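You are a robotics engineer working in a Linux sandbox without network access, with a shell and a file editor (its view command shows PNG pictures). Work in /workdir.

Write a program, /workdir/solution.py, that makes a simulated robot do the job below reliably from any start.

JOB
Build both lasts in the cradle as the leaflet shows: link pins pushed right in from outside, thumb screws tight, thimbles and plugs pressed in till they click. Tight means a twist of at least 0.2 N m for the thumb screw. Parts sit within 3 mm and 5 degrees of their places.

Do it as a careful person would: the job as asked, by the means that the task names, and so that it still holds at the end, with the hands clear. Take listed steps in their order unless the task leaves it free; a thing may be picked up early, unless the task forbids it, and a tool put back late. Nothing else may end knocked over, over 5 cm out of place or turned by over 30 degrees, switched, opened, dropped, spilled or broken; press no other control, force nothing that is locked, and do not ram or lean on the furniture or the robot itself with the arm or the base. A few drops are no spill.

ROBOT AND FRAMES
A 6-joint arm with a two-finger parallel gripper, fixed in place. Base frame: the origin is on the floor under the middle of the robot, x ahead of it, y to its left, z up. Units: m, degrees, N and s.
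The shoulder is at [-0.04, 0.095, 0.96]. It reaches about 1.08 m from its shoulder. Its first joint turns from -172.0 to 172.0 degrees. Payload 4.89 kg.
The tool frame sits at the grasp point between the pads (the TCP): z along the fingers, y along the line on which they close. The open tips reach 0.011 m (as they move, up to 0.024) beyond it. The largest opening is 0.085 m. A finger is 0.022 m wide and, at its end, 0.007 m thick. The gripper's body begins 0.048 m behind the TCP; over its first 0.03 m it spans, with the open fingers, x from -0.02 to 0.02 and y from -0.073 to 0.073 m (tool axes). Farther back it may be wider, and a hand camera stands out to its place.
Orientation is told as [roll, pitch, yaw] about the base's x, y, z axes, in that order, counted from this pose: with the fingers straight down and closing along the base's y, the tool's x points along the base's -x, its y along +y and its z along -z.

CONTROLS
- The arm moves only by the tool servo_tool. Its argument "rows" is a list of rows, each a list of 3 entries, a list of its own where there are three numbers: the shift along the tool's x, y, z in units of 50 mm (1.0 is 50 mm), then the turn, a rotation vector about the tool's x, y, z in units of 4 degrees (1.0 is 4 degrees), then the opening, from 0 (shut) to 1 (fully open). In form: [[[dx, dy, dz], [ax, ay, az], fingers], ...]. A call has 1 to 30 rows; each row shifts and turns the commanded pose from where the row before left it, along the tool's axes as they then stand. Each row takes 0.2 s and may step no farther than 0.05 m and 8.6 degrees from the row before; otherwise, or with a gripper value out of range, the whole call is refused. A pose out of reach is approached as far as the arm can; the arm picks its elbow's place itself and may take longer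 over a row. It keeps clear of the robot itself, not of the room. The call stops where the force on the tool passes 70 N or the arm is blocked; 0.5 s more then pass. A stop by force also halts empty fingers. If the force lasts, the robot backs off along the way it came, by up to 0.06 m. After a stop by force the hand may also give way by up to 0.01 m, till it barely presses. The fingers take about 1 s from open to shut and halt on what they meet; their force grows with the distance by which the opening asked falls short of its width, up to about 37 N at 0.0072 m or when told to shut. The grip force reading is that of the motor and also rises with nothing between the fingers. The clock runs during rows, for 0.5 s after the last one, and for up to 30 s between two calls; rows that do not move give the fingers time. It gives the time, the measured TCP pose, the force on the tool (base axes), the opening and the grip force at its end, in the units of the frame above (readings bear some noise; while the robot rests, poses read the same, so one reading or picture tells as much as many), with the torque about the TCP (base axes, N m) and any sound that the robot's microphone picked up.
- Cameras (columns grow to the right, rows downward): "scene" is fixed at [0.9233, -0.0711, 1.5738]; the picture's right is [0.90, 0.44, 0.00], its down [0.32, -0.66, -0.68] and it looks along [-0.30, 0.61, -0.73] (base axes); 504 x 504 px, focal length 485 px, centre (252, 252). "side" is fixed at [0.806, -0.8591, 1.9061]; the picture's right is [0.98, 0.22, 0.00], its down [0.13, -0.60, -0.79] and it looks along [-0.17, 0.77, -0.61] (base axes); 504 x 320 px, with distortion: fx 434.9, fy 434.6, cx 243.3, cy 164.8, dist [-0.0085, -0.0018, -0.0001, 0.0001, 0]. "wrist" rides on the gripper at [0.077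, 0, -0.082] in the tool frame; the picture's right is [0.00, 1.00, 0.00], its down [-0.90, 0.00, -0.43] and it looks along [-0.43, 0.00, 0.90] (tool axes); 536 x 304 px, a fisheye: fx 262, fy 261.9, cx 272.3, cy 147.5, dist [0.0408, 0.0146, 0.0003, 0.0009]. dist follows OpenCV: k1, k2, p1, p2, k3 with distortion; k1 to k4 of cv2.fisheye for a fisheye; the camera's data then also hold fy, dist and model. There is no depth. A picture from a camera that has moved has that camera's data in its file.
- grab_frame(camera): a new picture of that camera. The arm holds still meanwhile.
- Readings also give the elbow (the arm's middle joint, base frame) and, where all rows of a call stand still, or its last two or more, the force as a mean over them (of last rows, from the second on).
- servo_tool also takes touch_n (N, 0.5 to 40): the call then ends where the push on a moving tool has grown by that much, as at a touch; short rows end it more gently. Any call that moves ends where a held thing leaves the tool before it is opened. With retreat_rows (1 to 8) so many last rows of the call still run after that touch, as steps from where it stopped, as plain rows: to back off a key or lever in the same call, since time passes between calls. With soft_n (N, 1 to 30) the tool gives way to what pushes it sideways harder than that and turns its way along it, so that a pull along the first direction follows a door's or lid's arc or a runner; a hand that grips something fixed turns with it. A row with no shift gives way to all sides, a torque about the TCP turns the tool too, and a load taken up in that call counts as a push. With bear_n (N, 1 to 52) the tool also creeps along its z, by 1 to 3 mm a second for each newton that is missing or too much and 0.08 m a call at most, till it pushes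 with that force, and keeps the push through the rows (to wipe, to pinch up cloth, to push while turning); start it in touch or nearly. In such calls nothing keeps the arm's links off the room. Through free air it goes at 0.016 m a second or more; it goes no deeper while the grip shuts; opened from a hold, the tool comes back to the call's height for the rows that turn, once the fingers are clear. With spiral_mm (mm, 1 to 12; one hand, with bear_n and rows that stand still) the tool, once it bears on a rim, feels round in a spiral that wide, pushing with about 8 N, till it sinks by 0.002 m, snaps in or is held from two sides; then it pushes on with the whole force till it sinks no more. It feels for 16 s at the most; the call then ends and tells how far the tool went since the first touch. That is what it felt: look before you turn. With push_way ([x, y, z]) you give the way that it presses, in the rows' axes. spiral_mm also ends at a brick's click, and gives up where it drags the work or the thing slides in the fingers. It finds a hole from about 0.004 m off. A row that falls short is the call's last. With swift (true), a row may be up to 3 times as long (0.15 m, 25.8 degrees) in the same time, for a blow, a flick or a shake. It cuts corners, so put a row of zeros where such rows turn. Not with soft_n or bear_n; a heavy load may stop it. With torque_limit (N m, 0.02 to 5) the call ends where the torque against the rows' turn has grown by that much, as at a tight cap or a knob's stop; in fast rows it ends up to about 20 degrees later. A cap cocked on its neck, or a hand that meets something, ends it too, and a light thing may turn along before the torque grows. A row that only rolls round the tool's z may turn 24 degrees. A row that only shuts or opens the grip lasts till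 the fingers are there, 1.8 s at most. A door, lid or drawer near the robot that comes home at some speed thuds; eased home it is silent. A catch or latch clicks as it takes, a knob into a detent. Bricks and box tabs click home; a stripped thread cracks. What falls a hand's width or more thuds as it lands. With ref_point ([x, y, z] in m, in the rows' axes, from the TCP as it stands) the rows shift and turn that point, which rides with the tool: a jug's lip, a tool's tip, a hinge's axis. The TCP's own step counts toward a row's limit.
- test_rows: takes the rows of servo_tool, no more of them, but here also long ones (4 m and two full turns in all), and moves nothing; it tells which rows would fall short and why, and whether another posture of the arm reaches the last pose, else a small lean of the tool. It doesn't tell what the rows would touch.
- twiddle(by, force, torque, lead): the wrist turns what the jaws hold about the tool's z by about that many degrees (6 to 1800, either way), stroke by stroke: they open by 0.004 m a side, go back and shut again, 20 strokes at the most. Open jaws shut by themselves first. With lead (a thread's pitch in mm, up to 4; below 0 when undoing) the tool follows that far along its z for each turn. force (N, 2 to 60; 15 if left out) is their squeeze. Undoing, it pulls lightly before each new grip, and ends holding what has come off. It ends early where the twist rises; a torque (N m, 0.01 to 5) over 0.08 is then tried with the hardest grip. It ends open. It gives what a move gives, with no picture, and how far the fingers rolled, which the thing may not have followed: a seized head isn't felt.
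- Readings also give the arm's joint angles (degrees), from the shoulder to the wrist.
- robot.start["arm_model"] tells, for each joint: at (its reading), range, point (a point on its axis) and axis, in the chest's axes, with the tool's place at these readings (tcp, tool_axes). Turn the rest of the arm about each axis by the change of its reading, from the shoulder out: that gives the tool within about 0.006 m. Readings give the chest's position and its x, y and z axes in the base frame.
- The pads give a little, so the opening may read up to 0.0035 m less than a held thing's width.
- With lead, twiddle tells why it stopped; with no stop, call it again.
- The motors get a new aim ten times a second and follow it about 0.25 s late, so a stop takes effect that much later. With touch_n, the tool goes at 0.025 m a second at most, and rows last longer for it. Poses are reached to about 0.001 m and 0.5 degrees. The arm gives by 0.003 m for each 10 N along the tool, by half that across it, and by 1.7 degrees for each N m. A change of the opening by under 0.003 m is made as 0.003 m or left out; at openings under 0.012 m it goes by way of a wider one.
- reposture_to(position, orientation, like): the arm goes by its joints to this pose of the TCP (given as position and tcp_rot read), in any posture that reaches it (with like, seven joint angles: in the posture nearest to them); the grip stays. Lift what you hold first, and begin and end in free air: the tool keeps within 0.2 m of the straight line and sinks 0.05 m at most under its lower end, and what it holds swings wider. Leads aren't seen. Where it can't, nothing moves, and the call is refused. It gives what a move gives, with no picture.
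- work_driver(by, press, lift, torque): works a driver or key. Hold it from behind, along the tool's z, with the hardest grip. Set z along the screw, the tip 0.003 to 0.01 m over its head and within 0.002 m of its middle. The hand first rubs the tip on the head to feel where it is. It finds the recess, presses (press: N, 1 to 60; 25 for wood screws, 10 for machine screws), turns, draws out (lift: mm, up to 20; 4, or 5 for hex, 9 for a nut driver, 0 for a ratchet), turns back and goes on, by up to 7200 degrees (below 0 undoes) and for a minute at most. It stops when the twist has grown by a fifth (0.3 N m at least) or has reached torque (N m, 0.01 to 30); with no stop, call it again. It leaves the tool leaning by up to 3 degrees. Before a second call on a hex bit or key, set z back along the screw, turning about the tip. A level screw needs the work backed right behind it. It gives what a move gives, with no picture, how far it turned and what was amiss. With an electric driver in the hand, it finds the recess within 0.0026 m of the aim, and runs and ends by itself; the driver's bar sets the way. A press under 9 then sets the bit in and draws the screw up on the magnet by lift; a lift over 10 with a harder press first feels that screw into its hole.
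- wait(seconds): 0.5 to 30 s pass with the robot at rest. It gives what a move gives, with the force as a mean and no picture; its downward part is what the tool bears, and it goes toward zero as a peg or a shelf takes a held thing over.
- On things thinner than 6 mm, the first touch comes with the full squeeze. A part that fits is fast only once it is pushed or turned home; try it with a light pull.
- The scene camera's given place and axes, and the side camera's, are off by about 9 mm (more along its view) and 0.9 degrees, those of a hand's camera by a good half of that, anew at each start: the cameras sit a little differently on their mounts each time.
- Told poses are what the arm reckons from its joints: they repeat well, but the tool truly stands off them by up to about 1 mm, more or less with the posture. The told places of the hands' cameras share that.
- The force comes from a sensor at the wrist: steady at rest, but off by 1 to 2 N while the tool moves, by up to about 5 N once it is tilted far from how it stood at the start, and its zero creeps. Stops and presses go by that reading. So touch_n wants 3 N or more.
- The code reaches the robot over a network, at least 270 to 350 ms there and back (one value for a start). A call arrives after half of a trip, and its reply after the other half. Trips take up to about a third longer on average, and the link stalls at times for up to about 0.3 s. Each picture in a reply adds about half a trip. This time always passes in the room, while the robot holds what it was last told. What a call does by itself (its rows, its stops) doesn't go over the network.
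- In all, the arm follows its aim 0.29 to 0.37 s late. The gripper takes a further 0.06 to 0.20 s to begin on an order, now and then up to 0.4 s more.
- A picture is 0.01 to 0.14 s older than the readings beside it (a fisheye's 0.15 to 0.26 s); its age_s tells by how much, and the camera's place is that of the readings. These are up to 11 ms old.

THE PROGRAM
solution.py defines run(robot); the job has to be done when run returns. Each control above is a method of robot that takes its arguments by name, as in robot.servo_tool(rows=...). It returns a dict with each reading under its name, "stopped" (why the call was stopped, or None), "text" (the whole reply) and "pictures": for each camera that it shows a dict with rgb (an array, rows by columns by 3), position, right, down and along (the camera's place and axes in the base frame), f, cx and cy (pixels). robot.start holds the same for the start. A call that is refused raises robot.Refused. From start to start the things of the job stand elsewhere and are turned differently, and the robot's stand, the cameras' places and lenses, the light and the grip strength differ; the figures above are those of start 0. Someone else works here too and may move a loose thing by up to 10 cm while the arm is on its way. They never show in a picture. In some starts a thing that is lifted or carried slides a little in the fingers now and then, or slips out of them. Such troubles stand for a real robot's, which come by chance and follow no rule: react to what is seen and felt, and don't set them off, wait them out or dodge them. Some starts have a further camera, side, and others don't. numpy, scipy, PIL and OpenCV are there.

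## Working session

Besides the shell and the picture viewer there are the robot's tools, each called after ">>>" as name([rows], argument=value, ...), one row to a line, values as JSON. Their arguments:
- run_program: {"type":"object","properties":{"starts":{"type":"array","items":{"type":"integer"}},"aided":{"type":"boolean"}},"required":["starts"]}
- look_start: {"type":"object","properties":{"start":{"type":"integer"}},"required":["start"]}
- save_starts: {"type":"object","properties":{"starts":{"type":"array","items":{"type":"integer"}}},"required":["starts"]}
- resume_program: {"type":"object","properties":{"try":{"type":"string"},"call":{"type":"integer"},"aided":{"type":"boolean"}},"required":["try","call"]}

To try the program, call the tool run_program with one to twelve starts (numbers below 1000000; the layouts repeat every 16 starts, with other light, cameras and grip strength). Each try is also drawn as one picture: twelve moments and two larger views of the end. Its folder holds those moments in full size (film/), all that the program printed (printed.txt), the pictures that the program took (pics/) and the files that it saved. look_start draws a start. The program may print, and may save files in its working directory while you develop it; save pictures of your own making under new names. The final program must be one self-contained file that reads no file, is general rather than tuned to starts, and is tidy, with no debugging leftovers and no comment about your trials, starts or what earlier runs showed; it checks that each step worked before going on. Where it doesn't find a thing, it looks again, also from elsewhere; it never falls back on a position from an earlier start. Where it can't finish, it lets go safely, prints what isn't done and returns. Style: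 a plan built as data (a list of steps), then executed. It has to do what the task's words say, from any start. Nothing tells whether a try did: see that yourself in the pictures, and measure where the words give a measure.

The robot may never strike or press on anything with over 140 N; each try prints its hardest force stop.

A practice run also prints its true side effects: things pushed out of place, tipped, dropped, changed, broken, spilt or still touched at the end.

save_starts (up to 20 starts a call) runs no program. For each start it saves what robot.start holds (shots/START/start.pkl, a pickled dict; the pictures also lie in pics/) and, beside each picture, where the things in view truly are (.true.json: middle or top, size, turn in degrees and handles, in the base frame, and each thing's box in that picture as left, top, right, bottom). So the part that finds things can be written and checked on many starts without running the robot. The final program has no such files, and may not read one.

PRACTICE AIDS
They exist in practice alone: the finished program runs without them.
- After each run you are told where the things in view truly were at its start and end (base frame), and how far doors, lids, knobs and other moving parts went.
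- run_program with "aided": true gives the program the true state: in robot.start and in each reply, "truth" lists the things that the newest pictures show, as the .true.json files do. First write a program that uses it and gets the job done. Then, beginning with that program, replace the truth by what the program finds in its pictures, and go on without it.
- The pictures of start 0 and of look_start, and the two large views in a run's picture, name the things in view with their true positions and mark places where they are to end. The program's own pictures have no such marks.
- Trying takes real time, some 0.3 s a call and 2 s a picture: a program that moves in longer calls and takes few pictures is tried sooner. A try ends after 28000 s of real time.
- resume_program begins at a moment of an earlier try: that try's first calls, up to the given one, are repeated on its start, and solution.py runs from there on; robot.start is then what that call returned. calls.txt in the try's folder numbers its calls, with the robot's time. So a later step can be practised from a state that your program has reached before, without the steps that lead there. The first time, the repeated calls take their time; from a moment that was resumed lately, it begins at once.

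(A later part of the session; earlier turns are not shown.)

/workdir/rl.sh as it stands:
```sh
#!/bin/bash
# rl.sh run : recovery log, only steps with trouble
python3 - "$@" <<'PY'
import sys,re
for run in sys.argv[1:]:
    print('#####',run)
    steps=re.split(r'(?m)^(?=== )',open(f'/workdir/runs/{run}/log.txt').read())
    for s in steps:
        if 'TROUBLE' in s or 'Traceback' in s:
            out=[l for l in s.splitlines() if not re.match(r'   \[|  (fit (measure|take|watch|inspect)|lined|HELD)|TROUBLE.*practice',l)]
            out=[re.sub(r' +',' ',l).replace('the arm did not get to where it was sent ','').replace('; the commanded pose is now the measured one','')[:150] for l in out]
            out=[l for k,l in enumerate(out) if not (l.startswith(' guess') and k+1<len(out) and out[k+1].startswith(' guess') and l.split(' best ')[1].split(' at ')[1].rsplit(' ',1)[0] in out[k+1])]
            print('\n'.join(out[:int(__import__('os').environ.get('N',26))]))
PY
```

```bash
cd /workdir; N=18 ./rl.sh 024_start8 024_start10 024_start11 | grep -v "letgo.*\[0. 0. 0. 0. 0. 0.\]\|SURVEY" | awk '/^#####/{print;next} /^== STEP/{p=($3==10||$3==4||$3==5)} p' | cut -c1-140
```

```text
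##### 024_start8
== STEP 4 [95] set in the left heel part
 TAKE heel part at [-106, 185, 39] w=54 cost=-100 lean=0 err [1.5 0.1 0.9] -0.2 tilt 0
DROP heel part [101] 12 13 at [-77, 60, 112]
 guess heel part near [-75, 60, 53] views 6 best 0.95 at [-70, 60, 46] 1s
 LYING heel part s=0.83 n=938 at [-72, 60, 47] z-axis [0. 0. 1.] err [1. 0.3 0.9] -0.3 tilt 0
 TAKE heel part at [-72, 60, 47] w=54 cost=-100 lean=0 err [1. 0.3 0.9] -0.3 tilt 0
 letgo heel part [ 0.5 -0.1 0.1 0.1 0. 0.1] at [-80, 200, 39]
 TAKE heel part at [-79, 200, 39] w=54 cost=-100 lean=0 err [1.2 0.1 0.9] 0.1 tilt 0
TROUBLE [146] the heel part slipped out of the fingers
 guess heel part near [-80, 60, 53] views 6 best 1.01 at [-75, 60, 46] 1s
 LYING heel part s=0.80 n=962 at [-76, 60, 47] z-axis [0. 0. 1.] err [ 1. -0.5 0.9] 0.2 tilt 0
 TAKE heel part at [-76, 60, 47] w=54 cost=-100 lean=0 err [ 1. -0.5 0.9] 0.2 tilt 0
 letgo heel part [ 0.9 0.1 0.3 -0. -0. -0. ] at [-80, 200, 39]
 TAKE heel part at [-79, 200, 39] w=54 cost=-100 lean=0 err [ 1.2 -0.2 0.9] 0.1 tilt 0
== STEP 10 [516] push in the left rear pin
 TAKE link pin at [-122, 351, 26] w=13.5 cost=-100 lean=0 err [ 1.2 -0.1 0.2] 90.0 tilt 90
DROP link pin [521] 4 22 at [-109, 324, 37]
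 guess link pin near [-100, 306, 16] views 6 best 0.59 at [-101, 304, 9] 1s
 LYING link pin s=0.66 n=87 at [-105, 304, 12] z-axis [0.06 0.09 0.99] err [ 4.4 19.1 -7.1] -74.3 tilt 85
 guess link pin near [-101, 304, 14] views 6 best 0.59 at [-104, 303, 16] 1s
 LYING link pin s=0.53 n=89 at [-103, 305, 12] z-axis [0.04 0.07 1. ] err [ 2.9 19.3 -6.5] -73.6 tilt 85
 guess link pin near [-150, 350, 14] views 6 best 0.31 at [-152, 360, 15] 1s
 LYING link pin s=0.35 n=114 at [-152, 361, 19] z-axis [0.02 0.18 0.98] err [45. 38.3 -1.4] -170.4 tilt 85
 MAKE ROOM link pin
TROUBLE [578] the link pin can't be gripped where it lies
 MAKE ROOM link pin
TROUBLE [593] the link pin can't be gripped where it lies
 MAKE ROOM link pin
##### 024_start10
== STEP 5 [96] set in the right heel part
 TAKE heel part at [-123, -198, 39] w=54 cost=-100 lean=0 err [ 0.7 -1.4 -0.1] -0.0 tilt 0
TROUBLE [103] (stopped in row 27: the held thing left the tool)
 guess heel part near [-73, -152, 41] views 6 best 1.29 at [-73, -152, 41] 1s
 LYING heel part s=0.96 n=1115 at [-73, -150, 44] z-axis [ 0.08 -0.08 0.99] err [ 0.1 -0.1 -1.1] 0.8 tilt 7
 TAKE heel part at [-73, -150, 44] w=54 cost=-100 lean=7 err [ 0.1 -0.1 -1.1] 0.8 tilt 7
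 letgo heel part [ 0.1 -0.5 -0.2 -0.3 0.1 -0.2] at [-80, -200, 39]
 TAKE heel part at [-80, -199, 39] w=54 cost=-100 lean=0 err [-0.6 -0.1 -0.1] 0.0 tilt 0
 fit put_in heel part v=[ 1. -1.1 0. 0. 0. -2.2] s=0.34 n=66 e=1.00 at [-27.4 -62.8 -2.2] err [ 0. 0.1 -11.1] 1.0 tilt 2
 letgo heel part [ 1.8 3.8 -0.5 -0.2 -0.5 2. ] at [-75, -60, 47]
== STEP 10 [282] push in the left rear pin
 TAKE link pin at [-140, 350, 26] w=13.5 cost=-100 lean=0 err [-0. 0.5 -0.8] 90.3 tilt 90
DROP link pin [287] 4 22 at [-125, 323, 37]
 guess link pin near [-122, 302, 12] views 6 best 0.59 at [-122, 302, 14] 1s
 LYING link pin s=0.53 n=129 at [-123, 302, 14] z-axis [-0. 0.02 1. ] err [ 1.8 21.7 -5.9] -77.3 tilt 85
 guess link pin near [-121, 303, 14] views 6 best 0.58 at [-121, 303, 14] 1s
 LYING link pin s=0.52 n=116 at [-123, 302, 14] z-axis [0.01 0.04 1. ] err [ 2.3 21.8 -6.3] -76.9 tilt 85
 guess link pin near [-132, 322, 22] views 6 best 0.54 at [-122, 301, 16] 1s
 LYING link pin s=0.69 n=225 at [-126, 323, 19] z-axis [ 0.17 -0.06 0.98] err [-0.5 -0.7 -0.2] 87.7 tilt 85
 TAKE link pin at [-126, 323, 19] w=13.5 cost=-97 lean=5 err [-0.5 -0.6 -0.3] 87.7 tilt 85
TROUBLE [347] the fingers met something on their way to the link pin
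 guess link pin near [-125, 302, 12] views 6 best 0.59 at [-123, 302, 11] 1s
 LYING link pin s=0.58 n=95 at [-122, 303, 12] z-axis [-0.05 -0.06 1. ] err [ -0.5 -26.1 -7.2] 81.9 tilt 85
 guess link pin near [-126, 330, 19] views 6 best 0.49 at [-127, 329, 20] 1s
 LYING link pin s=0.66 n=218 at [-126, 330, 19] z-axis [ 0.17 -0.07 0.98] err [-0.4 0.3 -0.4] 67.8 tilt 85
##### 024_start11
== STEP 4 [74] set in the left heel part
 TAKE heel part at [-184, 82, 39] w=54 cost=-100 lean=0 err [ 1.4 -1.1 0.3] 0.3 tilt 0
DROP heel part [80] 14 17 at [-86, 61, 111]
 guess heel part near [-77, 57, 49] views 6 best 0.97 at [-73, 57, 49] 1s
 LYING heel part s=0.87 n=930 at [-73, 59, 47] z-axis [0. 0. 1.] err [-0.7 -0.9 0.3] 0.5 tilt 0
 TAKE heel part at [-73, 59, 47] w=54 cost=-100 lean=0 err [-0.7 -0.9 0.3] 0.5 tilt 0
 letgo heel part [ 0.2 -0.6 0.2 0. 0. -0.1] at [60, 220, 39]
 TAKE heel part at [60, 219, 39] w=54 cost=-100 lean=0 err [-0.8 -1.1 0.3] 0.1 tilt 0
 letgo heel part [0. 0.7 0.3 0.1 0.1 0.1] at [-71, 60, 47]
== STEP 5 [141] set in the right heel part
 TAKE heel part at [-133, -216, 39] w=54 cost=-100 lean=0 err [-0.7 -1.2 0.3] -0.1 tilt 0
DROP heel part [147] 3 15 at [-128, -201, 59]
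 TAKE heel part at [-115, -189, 39] w=54 cost=-100 lean=0 err [-0.5 -0.8 0.3] -0.3 tilt 0
 letgo heel part [ 0.7 0.1 2.3 0.2 -0.1 -0. ] at [-76, -60, 47]
== STEP 10 [416] push in the left rear pin
 TAKE link pin at [-153, 228, 26] w=13.5 cost=-100 lean=0 err [-0.7 -1.4 -0.4] 89.8 tilt 90
DROP link pin [421] 2 20 at [-153, 228, 35]
 guess link pin near [-147, 173, 12] views 6 best 0.61 at [-147, 173, 12] 1s
 LYING link pin s=0.53 n=126 at [-145, 172, 14] z-axis [0.03 0.03 1. ] err [ -6.4 52.6 -12.1] -91.1 tilt 90
 guess link pin near [-156, 223, 26] views 6 best 0.34 at [-156, 221, 25] 1s
 LYING link pin s=0.70 n=232 at [-153, 224, 27] z-axis [-0.04 -0.02 1. ] err [-0.2 -0.9 0.4] 91.2 tilt 90
 guess link pin near [-142, 173, 16] views 6 best 0.60 at [-146, 173, 14] 1s
 LYING link pin s=0.58 n=139 at [-144, 172, 13] z-axis [-0.04 -0.04 1. ] err [ 2.6 -53.7 -13.3] 93.5 tilt 90
 TAKE link pin at [-153, 224, 27] w=13.5 cost=-100 lean=2 err [-0.2 -0.9 0.4] 91.2 tilt 90
 letgo link pin [ 0.5 0.3 3.6 0.1 -0.2 0.2] at [-154, 222, 26]
 TAKE link pin at [-153, 221, 26] w=13.5 cost=-100 lean=0 err [ 2.4 -2.1 -4.4] 77.7 tilt 108
 letgo link pin [ 0.9 0.5 3.5 0.1 -0.2 0.2] at [-45, 69, 35]
TROUBLE [506] the last measures 61 mm at the rear pin instead of 66
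TROUBLE [527] the last measures 62 mm at the rear pin instead of 66
```

```bash
cd /workdir; ls; cat build.sh; wc -l src/*.py; cat src/a_geometry.py src/b_shapes.py
```

```text
__pycache__
build.sh
dev
lg.sh
pics
rl.sh
runs
shots
solution.py
src
src_v1
start0
#!/bin/bash
# build.sh [dev files...]
cd /workdir
cat src/[a-z]_*.py > solution.py
for f in "$@"; do cat dev/$f >> solution.py; done
python -m py_compile solution.py && wc -l solution.py
   98 src/a_geometry.py
  248 src/b_shapes.py
  429 src/c_vision.py
  156 src/d_hand.py
  266 src/e_bench.py
  168 src/f_grips.py
  210 src/g_handling.py
  143 src/h_job.py
   53 src/i_run.py
 1771 total
"""Builds a pair of shoe lasts in their cradle, in the order of the leaflet.

The things are found by fitting their known shapes to the hand camera's pictures.
Lengths are in metres, angles in degrees; the tables of shapes are in millimetres.
"""
import contextlib
import copy
import functools
import itertools
import math
import re
from collections import Counter
from dataclasses import dataclass

import cv2
import numpy as np
from scipy.spatial import ConvexHull
from scipy.spatial.transform import Rotation

MM = 1e-3
BENCH_Z = 0.74
X, Y, Z = np.eye(3)
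FINGERS_DOWN = np.diag([-1.0, 1.0, -1.0, 1.0])


class Trouble(Exception):
    """A step did not work."""


# ---------------------------------------------------------------- frames

def frame(p=(0, 0, 0), yaw=0.0, pitch=0.0, roll=0.0):
    T = np.eye(4)
    T[:3, :3] = Rotation.from_euler("xyz", [roll, pitch, yaw], degrees=True).as_matrix()
    T[:3, 3] = p
    return T


def mm(x=0.0, y=0.0, z=0.0, **turns):
    return frame((x * MM, y * MM, z * MM), **turns)


def nudge(v):
    """The frame of a shift in mm and a rotation vector in degrees."""
    T = np.eye(4)
    T[:3, :3] = cv2.Rodrigues(np.radians(np.asarray(v[3:6], float)))[0]
    T[:3, 3] = np.asarray(v[:3]) * MM
    return T


def spin(turn):
    """The frame of a rotation vector in degrees."""
    return nudge(np.r_[0, 0, 0, turn])


def offset(A, B):
    """Where B stands in A: the shift in mm and the rotation vector in degrees."""
    D = inv(A) @ B
    return np.r_[D[:3, 3] / MM, Rotation.from_matrix(D[:3, :3]).as_rotvec(degrees=True)]


def inv(T):
    U = np.eye(4)
    U[:3, :3] = T[:3, :3].T
    U[:3, 3] = -T[:3, :3].T @ T[:3, 3]
    return U


def apply(T, points):
    return np.asarray(points, float) @ T[:3, :3].T + T[:3, 3]


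def shifted(T, by):
    U = T.copy()
    U[:3, 3] += by
    return U


def heading(T):
    return math.degrees(math.atan2(T[1, 0], T[0, 0]))


def angle(a, b):
    return np.degrees(np.arccos(np.clip((a * b).sum(-1), -1, 1)))


def unit(v):
    return v / (np.linalg.norm(v, axis=-1, keepdims=True) + 1e-12)


def wrap(turn):
    return (turn + 180.0) % 360.0 - 180.0


def norm(v):
    return float(np.linalg.norm(v))


# ---------------------------------------------------------------- shapes

# A last's frame lies on the sole, in the joint between heel part and forepart, x towards the toe.
# Each row is a cross-section: x, its middle's y, its height, and its half widths at LEVELS of that height.
LEVELS = np.array([0, 0.12, 0.3, 0.5, 0.7, 0.88, 1.0])
RIGHT_FOREPART = [
    (0, 0, 50, 21.5, 24.4, 25.1, 25.0, 24.0, 22.5, 21.1),
    (12, 0, 50, 23.3, 25.9, 26.5, 26.2, 25.0, 23.6, 22.3),
    (28, 0, 50, 26.8, 29.2, 30.0, 29.4, 27.7, 26.3, 24.2),
    (45, 0.4, 50, 31.9, 34.8, 35.5, 34.6, 32.6, 29.2, 26.3),
    (57, 0.7, 50, 36.0, 39.1, 39.4, 38.0, 34.5, 30.3, 27.0),
    (66, 1.0, 50, 37.6, 40.4, 40.6, 38.9, 35.0, 29.1, 24.2),
    (66.2, 1.0, 56.9, 37.6, 40.6, 40.5, 38.0, 32.3, 24.1, 13.3),
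    (80, 1.7, 50.8, 37.4, 40.0, 39.8, 37.7, 31.6, 22.1, 12.2),
    (95, 2.5, 45.4, 36.4, 38.6, 38.4, 36.3, 30.3, 20.3, 11.9),
    (110, 3.5, 40.9, 31.6, 34.3, 34.6, 33.0, 28.0, 19.5, 11.9),
    (124, 4.6, 34.8, 24.8, 28.1, 28.6, 28.0, 25.0, 19.7, 13.3),
    (136, 5.6, 32.3, 14.8, 18.8, 21.3, 21.1, 18.8, 14.2, 6.8),
    (144, 6.4, 26.5, 5.1, 8.0, 12.4, 13.6, 12.7, 9.9, 4.2),
    (148.8, 7.0, 20.4, 0.3, 0.6, 3.1, 4.8, 4.2, 3.7, 2.0)]
HEEL_PART = [
    (-93.5, 0, 63.8, 0.5, 5.2, 7.6, 7.5, 6.2, 4.8, 1.0),
    (-92, 0, 73.2, 1.4, 10.7, 11.1, 9.5, 7.7, 6.6, 5.2),
    (-86, 0, 90, 16.6, 18.6, 18.4, 16.2, 12.9, 10.4, 9.1),
    (-78, 0, 95, 20.0, 23.5, 23.3, 20.6, 16.2, 12.6, 10.9),
    (-68, 0, 95, 23.4, 26.7, 26.4, 23.7, 18.5, 15.1, 12.9),
    (-55, 0, 95, 24.0, 27.7, 27.5, 24.5, 19.5, 15.4, 13.4),
    (-40, 0, 95, 24.3, 28.2, 27.8, 25.0, 19.6, 15.4, 13.4),
    (-39.8, 0, 50, 24.3, 27.0, 28.4, 28.0, 26.8, 25.7, 23.9),
    (-26, 0, 50, 23.6, 26.2, 27.6, 26.9, 26.1, 24.8, 23.6),
    (-12, 0, 50, 22.4, 24.7, 26.0, 26.0, 24.8, 23.3, 22.3),
    (0, 0, 50, 21.5, 23.7, 25.3, 25.1, 24.0, 22.4, 21.2)]
CONE_BLOCK = [
    (0, 0, 45, 23.8, 22.7, 20.4, 18.3, 16.3, 14.5, 13.3),
    (15, 0, 45, 23.2, 21.7, 19.7, 18.0, 16.0, 14.9, 12.9),
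    (30, 0, 44.2, 21.7, 20.5, 19.0, 17.5, 16.3, 14.3, 12.5),
    (42, 0, 43.2, 21.2, 20.5, 19.6, 18.2, 16.2, 13.8, 12.2),
    (54, 0, 38.3, 22.5, 22.0, 20.8, 18.3, 16.0, 13.9, 12.2),
    (66, 0, 31.0, 23.9, 23.3, 21.1, 19.0, 16.8, 14.3, 11.1),
    (76, 0, 25.4, 25.0, 24.0, 22.3, 20.2, 17.5, 13.8, 9.6),
    (76.2, 0, 16.5, 25.1, 24.2, 23.0, 21.8, 20.6, 18.4, 17.0),
    (88, 0, 15.7, 26.6, 26.0, 24.3, 21.8, 19.4, 17.3, 14.7),
    (97, 0, 11.8, 26.5, 25.5, 23.5, 21.5, 18.1, 14.6, 12.3),
    (105.5, 0, 7.3, 23.8, 23.3, 20.9, 18.4, 15.8, 12.5, 10.1)]

# A colour is a weighting of white-balanced red, green and blue, and the least share of the
# brightest of the three that it has on the thing.
GREEN = (-0.8, 1.0, -0.2), 0.17
WOOD = (1.0, -0.2, -0.8), 0.17
YELLOW = (0.3, 0.35, -1.0), 0.12
DARK = (-0.5, -0.3, -0.2), None
HOLE = (0.0, -1.0, 0.0), None
STEEL = None, None  # mirrors what is round it, so any edge may be its own


class Shape:
    """A closed mesh through rings of corners, with the rims of its dark holes and slots."""

    def __init__(self, rings, colour, marks=()):
        rings = np.asarray(rings, float) * MM
        count, m = rings.shape[:2]
        self.colour, self.corners, self.ring = colour, rings.reshape(-1, 3), m
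        faces = []
        for i in range(count - 1):
            for k in range(m):
                a, b = i * m + k, i * m + (k + 1) % m
                c, d = b + m, a + m
                faces += [(a, b, c), (a, c, d)] if k < m // 2 else [(a, b, d), (b, c, d)]
        last = (count - 1) * m
        for k in range(1, m - 1):
            faces += [(0, k + 1, k), (last, last + k, last + k + 1)]
        self.faces = np.array(faces)
        sides = {}
        for f, face in enumerate(faces):
            for k in range(3):
                sides.setdefault(tuple(sorted((face[k], face[k - 1]))), []).extend((f, face[k - 2]))
        self.edges = np.array([ends + tuple(beside) for ends, beside in sides.items()])
        self.base = self.corners[self.faces[:, 0]]
        self.side1, self.side2 = (self.corners[self.faces[:, k]] - self.base for k in (1, 2))
        self.normals = np.cross(self.side1, self.side2)
        self.marks = [np.vstack(column) for column in zip(*marks)]
        self.middle = (self.corners.min(0) + self.corners.max(0)) / 2
        self.radius = np.linalg.norm(self.corners - self.middle, axis=1).max()
        self.skin = self._skin()

    def _skin(self, gap=5 * MM):
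        """Points all over the surface."""
        points = []
        for a, u, v in zip(self.base, self.side1, self.side2):
            n = math.ceil(max(norm(u), norm(v)) / gap)
            i, j = np.nonzero(np.add.outer(np.arange(n + 1), np.arange(n + 1)) <= n)
            points.append(a + np.outer(i, u) / n + np.outer(j, v) / n)
        points = np.vstack(points)
        return points[np.unique(np.round(points / (0.8 * gap)), axis=0, return_index=True)[1]]

    def hit(self, eye, rays):
        """The multiple of each ray at which it first meets the shape."""
        s = eye - self.base
        det = -(rays @ self.normals.T)
        det[np.abs(det) < 1e-15] = 1e-15
        u, v = rays @ np.cross(self.side2, s).T / det, rays @ np.cross(s, self.side1).T / det
        t = (s * self.normals).sum(1) / det
        return np.where((u >= 0) & (v >= 0) & (u + v <= 1) & (t > 0), t, np.inf).min(1)

    def outline(self, eye):
        """Points of the outline seen from eye, with the way along it and the way out of it."""
        if self.colour is None:
            return np.zeros((3, 0, 3))
        front = ((eye - self.base) * self.normals).sum(1) > 0
        edges = self.edges[front[self.edges[:, 2]] != front[self.edges[:, 4]]]
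        along = self.corners[edges[:, 1]] - self.corners[edges[:, 0]]
        lengths = np.linalg.norm(along, axis=1)
        counts = np.floor(lengths / (0.015 * norm(eye - self.middle)) + 0.7).astype(int)
        share = np.concatenate([np.zeros(0)] + [(np.arange(n) + 0.5) / n for n in counts if n])
        edges, along = np.repeat(edges, counts, 0), np.repeat(along, counts, 0)
        points = self.corners[edges[:, 0]] + share[:, None] * along
        out = unit(np.cross(along, points - eye))
        out *= -np.sign(((self.corners[edges[:, 3]] - points) * out).sum(1))[:, None]
        free = np.isinf(self.hit(eye, points + 0.4 * MM * out - eye))
        return points[free], unit(along[free]), out[free]

    def rims(self, eye):
        """Like outline, for the rims of the holes and slots that face eye."""
        if not self.marks:
            return np.zeros((3, 0, 3))
        points, along, out, facing = self.marks
        seen = ((unit(eye - points) * facing).sum(1) > 0.45) & (self.hit(eye, points - eye) > 0.96)
        return points[seen], along[seen], out[seen]


def loft(sections, mirror=1):
    rings = []
    for x, middle, height, *half in sections:
        y = mirror * middle + np.r_[half, -np.array(half[::-1])]
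        rings.append(np.c_[np.full(len(y), x), y, height * np.r_[LEVELS, LEVELS[::-1]]])
    return rings


def turned(profile, sides=20):
    """Rings about z for a list of (z, radius)."""
    a = np.arange(sides) * 2 * np.pi / sides
    return [np.c_[r * np.cos(a), r * np.sin(a), np.full(sides, z)] for z, r in profile]


def slab(length, width, low, high, corner, bevel=0.1):
    rings = []
    for z, less in ((low, 0), (high - bevel, 0), (high, bevel)):
        a, b = length / 2 - less, width / 2 - less
        half = [(a, corner - b), (a, b - corner), (a - corner, b), (corner - a, b)]
        rings.append([(x, y, z) for x, y in half + [(-x, -y) for x, y in half]])
    return rings


def hole(middle, radius, facing=Z):
    a = np.linspace(0, 2 * np.pi, max(12, int(4 * radius)), endpoint=False)
    out = np.outer(np.cos(a), X) + np.outer(np.sin(a), np.cross(facing, X))
    return (np.array(middle) + radius * out) * MM, np.cross(facing, out), out, np.tile(facing, (len(a), 1))


def slot(end):
    """The rims of the link plate's slot, from the joint to its end."""
    way = np.sign(end)
    points = [(x, y, 50) for y in (3.5, -3.5) for x in np.linspace(4 * way, end - 3 * way, 8)]
    points += [(end, y, 50) for y in (-1, 0, 1)]
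    out = np.array([Y] * 8 + [-Y] * 8 + [way * X] * 3)
    return np.array(points) * MM, np.cross(Z, out), out, np.tile(Z, (len(out), 1))


def pad(side):
    """The end of a finger, with the rims of its black face."""
    points = [(x, 0, 0) for x in np.linspace(-9, 9, 10)] + [(-11, 0, z) for z in np.linspace(-24, -2, 12)]
    out = np.array([Z] * 10 + [-X] * 12)
    rims = np.array(points) * MM, np.cross(Y, out), out, np.tile(unit(X - Z), (len(out), 1))
    return Shape([[(x, side * y, z) for x, y in ((11, 0), (11, 7), (-11, 7), (-11, 0))] for z in (-38, 0)], None, [rims])


LEFT, RIGHT = 1, -1
PIN_X, PIN_Z, SCREW_X, PLUG_X, PLUG_Y, THIMBLE_X = 17.5, 35.0, 45.7, 104.6, -3.1, -60.8
CONE_X, CONE_HOLE_X, SHELF_Z, CRADLE_Z, TRAY_Z = -39.5, 85.2, 50.0, 8.0, 22.0
JOINT_X, LAST_Y, THREAD_PITCH = -27.5, 60.0, 1.25


def forepart(side):
    return Shape(loft(RIGHT_FOREPART, -side), GREEN, [
        slot(29.3), hole((SCREW_X, 0, 50), 4.0), hole((PLUG_X, PLUG_Y * side, 39), 4.1),
        hole((PIN_X, 25.8, PIN_Z), 3.4, Y), hole((PIN_X, -25.8, PIN_Z), 3.4, -Y)])


SHAPES = {
    "cradle": Shape(slab(290, 250, -CRADLE_Z, 0, 2, 1.3), DARK),
    "tray": Shape(slab(150, 150, 0, TRAY_Z, 2), WOOD),
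    "left forepart": forepart(LEFT),
    "right forepart": forepart(RIGHT),
    "heel part": Shape(loft(HEEL_PART), GREEN, [
        slot(-29.3), hole((THIMBLE_X, 0, 95), 7.2),
        hole((-PIN_X, 24.4, PIN_Z), 3.4, Y), hole((-PIN_X, -24.4, PIN_Z), 3.4, -Y)]),
    "cone block": Shape(loft(CONE_BLOCK), GREEN, [hole((CONE_HOLE_X, 0, 15.9), 4.4)]),
    # The frame of a piece of hardware lies in the middle of its top, or of its head's end.
    "link plate": Shape(apply(frame((0, 0, -22), roll=90), slab(58, 44, -3, 3, 1.8)), STEEL,
                        [hole((x, y, -31), 3.0, Y * np.sign(y)) for x in (-PIN_X, PIN_X) for y in (-3, 3)]),
    "link pin": Shape(apply(frame(pitch=-90), turned([(-61, 2.2), (-60, 2.75), (-13.1, 2.75), (-13, 6.3), (-12, 7), (-1, 7), (0, 6.3)])), STEEL),
    "thumb screw": Shape(turned([(-57, 3.5), (-56, 4), (-35.1, 4), (-35, 7), (-13.1, 7), (-13, 13), (-0.7, 13), (0, 12.4)]), YELLOW),
    "thimble": Shape(turned([(-36, 6.8), (-6.1, 6.8), (-6, 10.5), (0, 10.5)]), STEEL),
    "peg": Shape(turned([(0, 4), (16, 4), (20, 2)], 8), STEEL),
    "plug": Shape(turned([(-22, 4), (-12.1, 4), (-12, 8), (-1, 8), (0, 7)]), YELLOW),
}

WOODEN = ("left forepart", "right forepart", "heel part", "cone block")
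ROUND = {"link pin": X, "thumb screw": Z, "thimble": Z, "plug": Z}
FLAT = ("cradle", "tray")
OPEN_PADS = [(pad(side), mm(0, 42.6 * side, 11)) for side in (1, -1)]

PEGS = [(-93, 28), (-93, -28), (-93, 93), (-93, -93), (-61, 27.5), (-61, -27.5), (-61, 93.3), (-61, -93.3),
        (12.6, 21), (12.6, -21), (12.6, 99.2), (12.6, -99.2), (83, 16.6), (83, -16.6), (82.6, 96.8), (82.6, -96.8),
        (-128, 56.4), (-127.6, -64)]

# What each tray holds, and where.
IN_TRAY = [("link plate", mm(-30.3, -49, 54)), ("link pin", mm(-67.3, 1.5, 33.8)),
           ("link pin", mm(-67.3, 47.6, 33.8)), ("thumb screw", mm(45, 45, 62.3)),
           ("thimble", mm(45, -2, 42)), ("plug", mm(45, -47, 34))]


PARTS = Counter(WOODEN + ("heel part", "cone block") + 2 * tuple(kind for kind, _ in IN_TRAY))


@dataclass(eq=False)
class Thing:
    kind: str
    T: np.ndarray
    tray: "Thing" = None
    in_tray: np.ndarray = None
    unsure: bool = False  # set down in an unusual way and not seen since
    built: bool = False
    side: int = 0

    @property
    def shape(self):
        return SHAPES[self.kind]

    @property
    def middle(self):
        return apply(self.T, self.shape.middle)

    @property
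    def corners(self):
        return apply(self.T, self.shape.corners)
```

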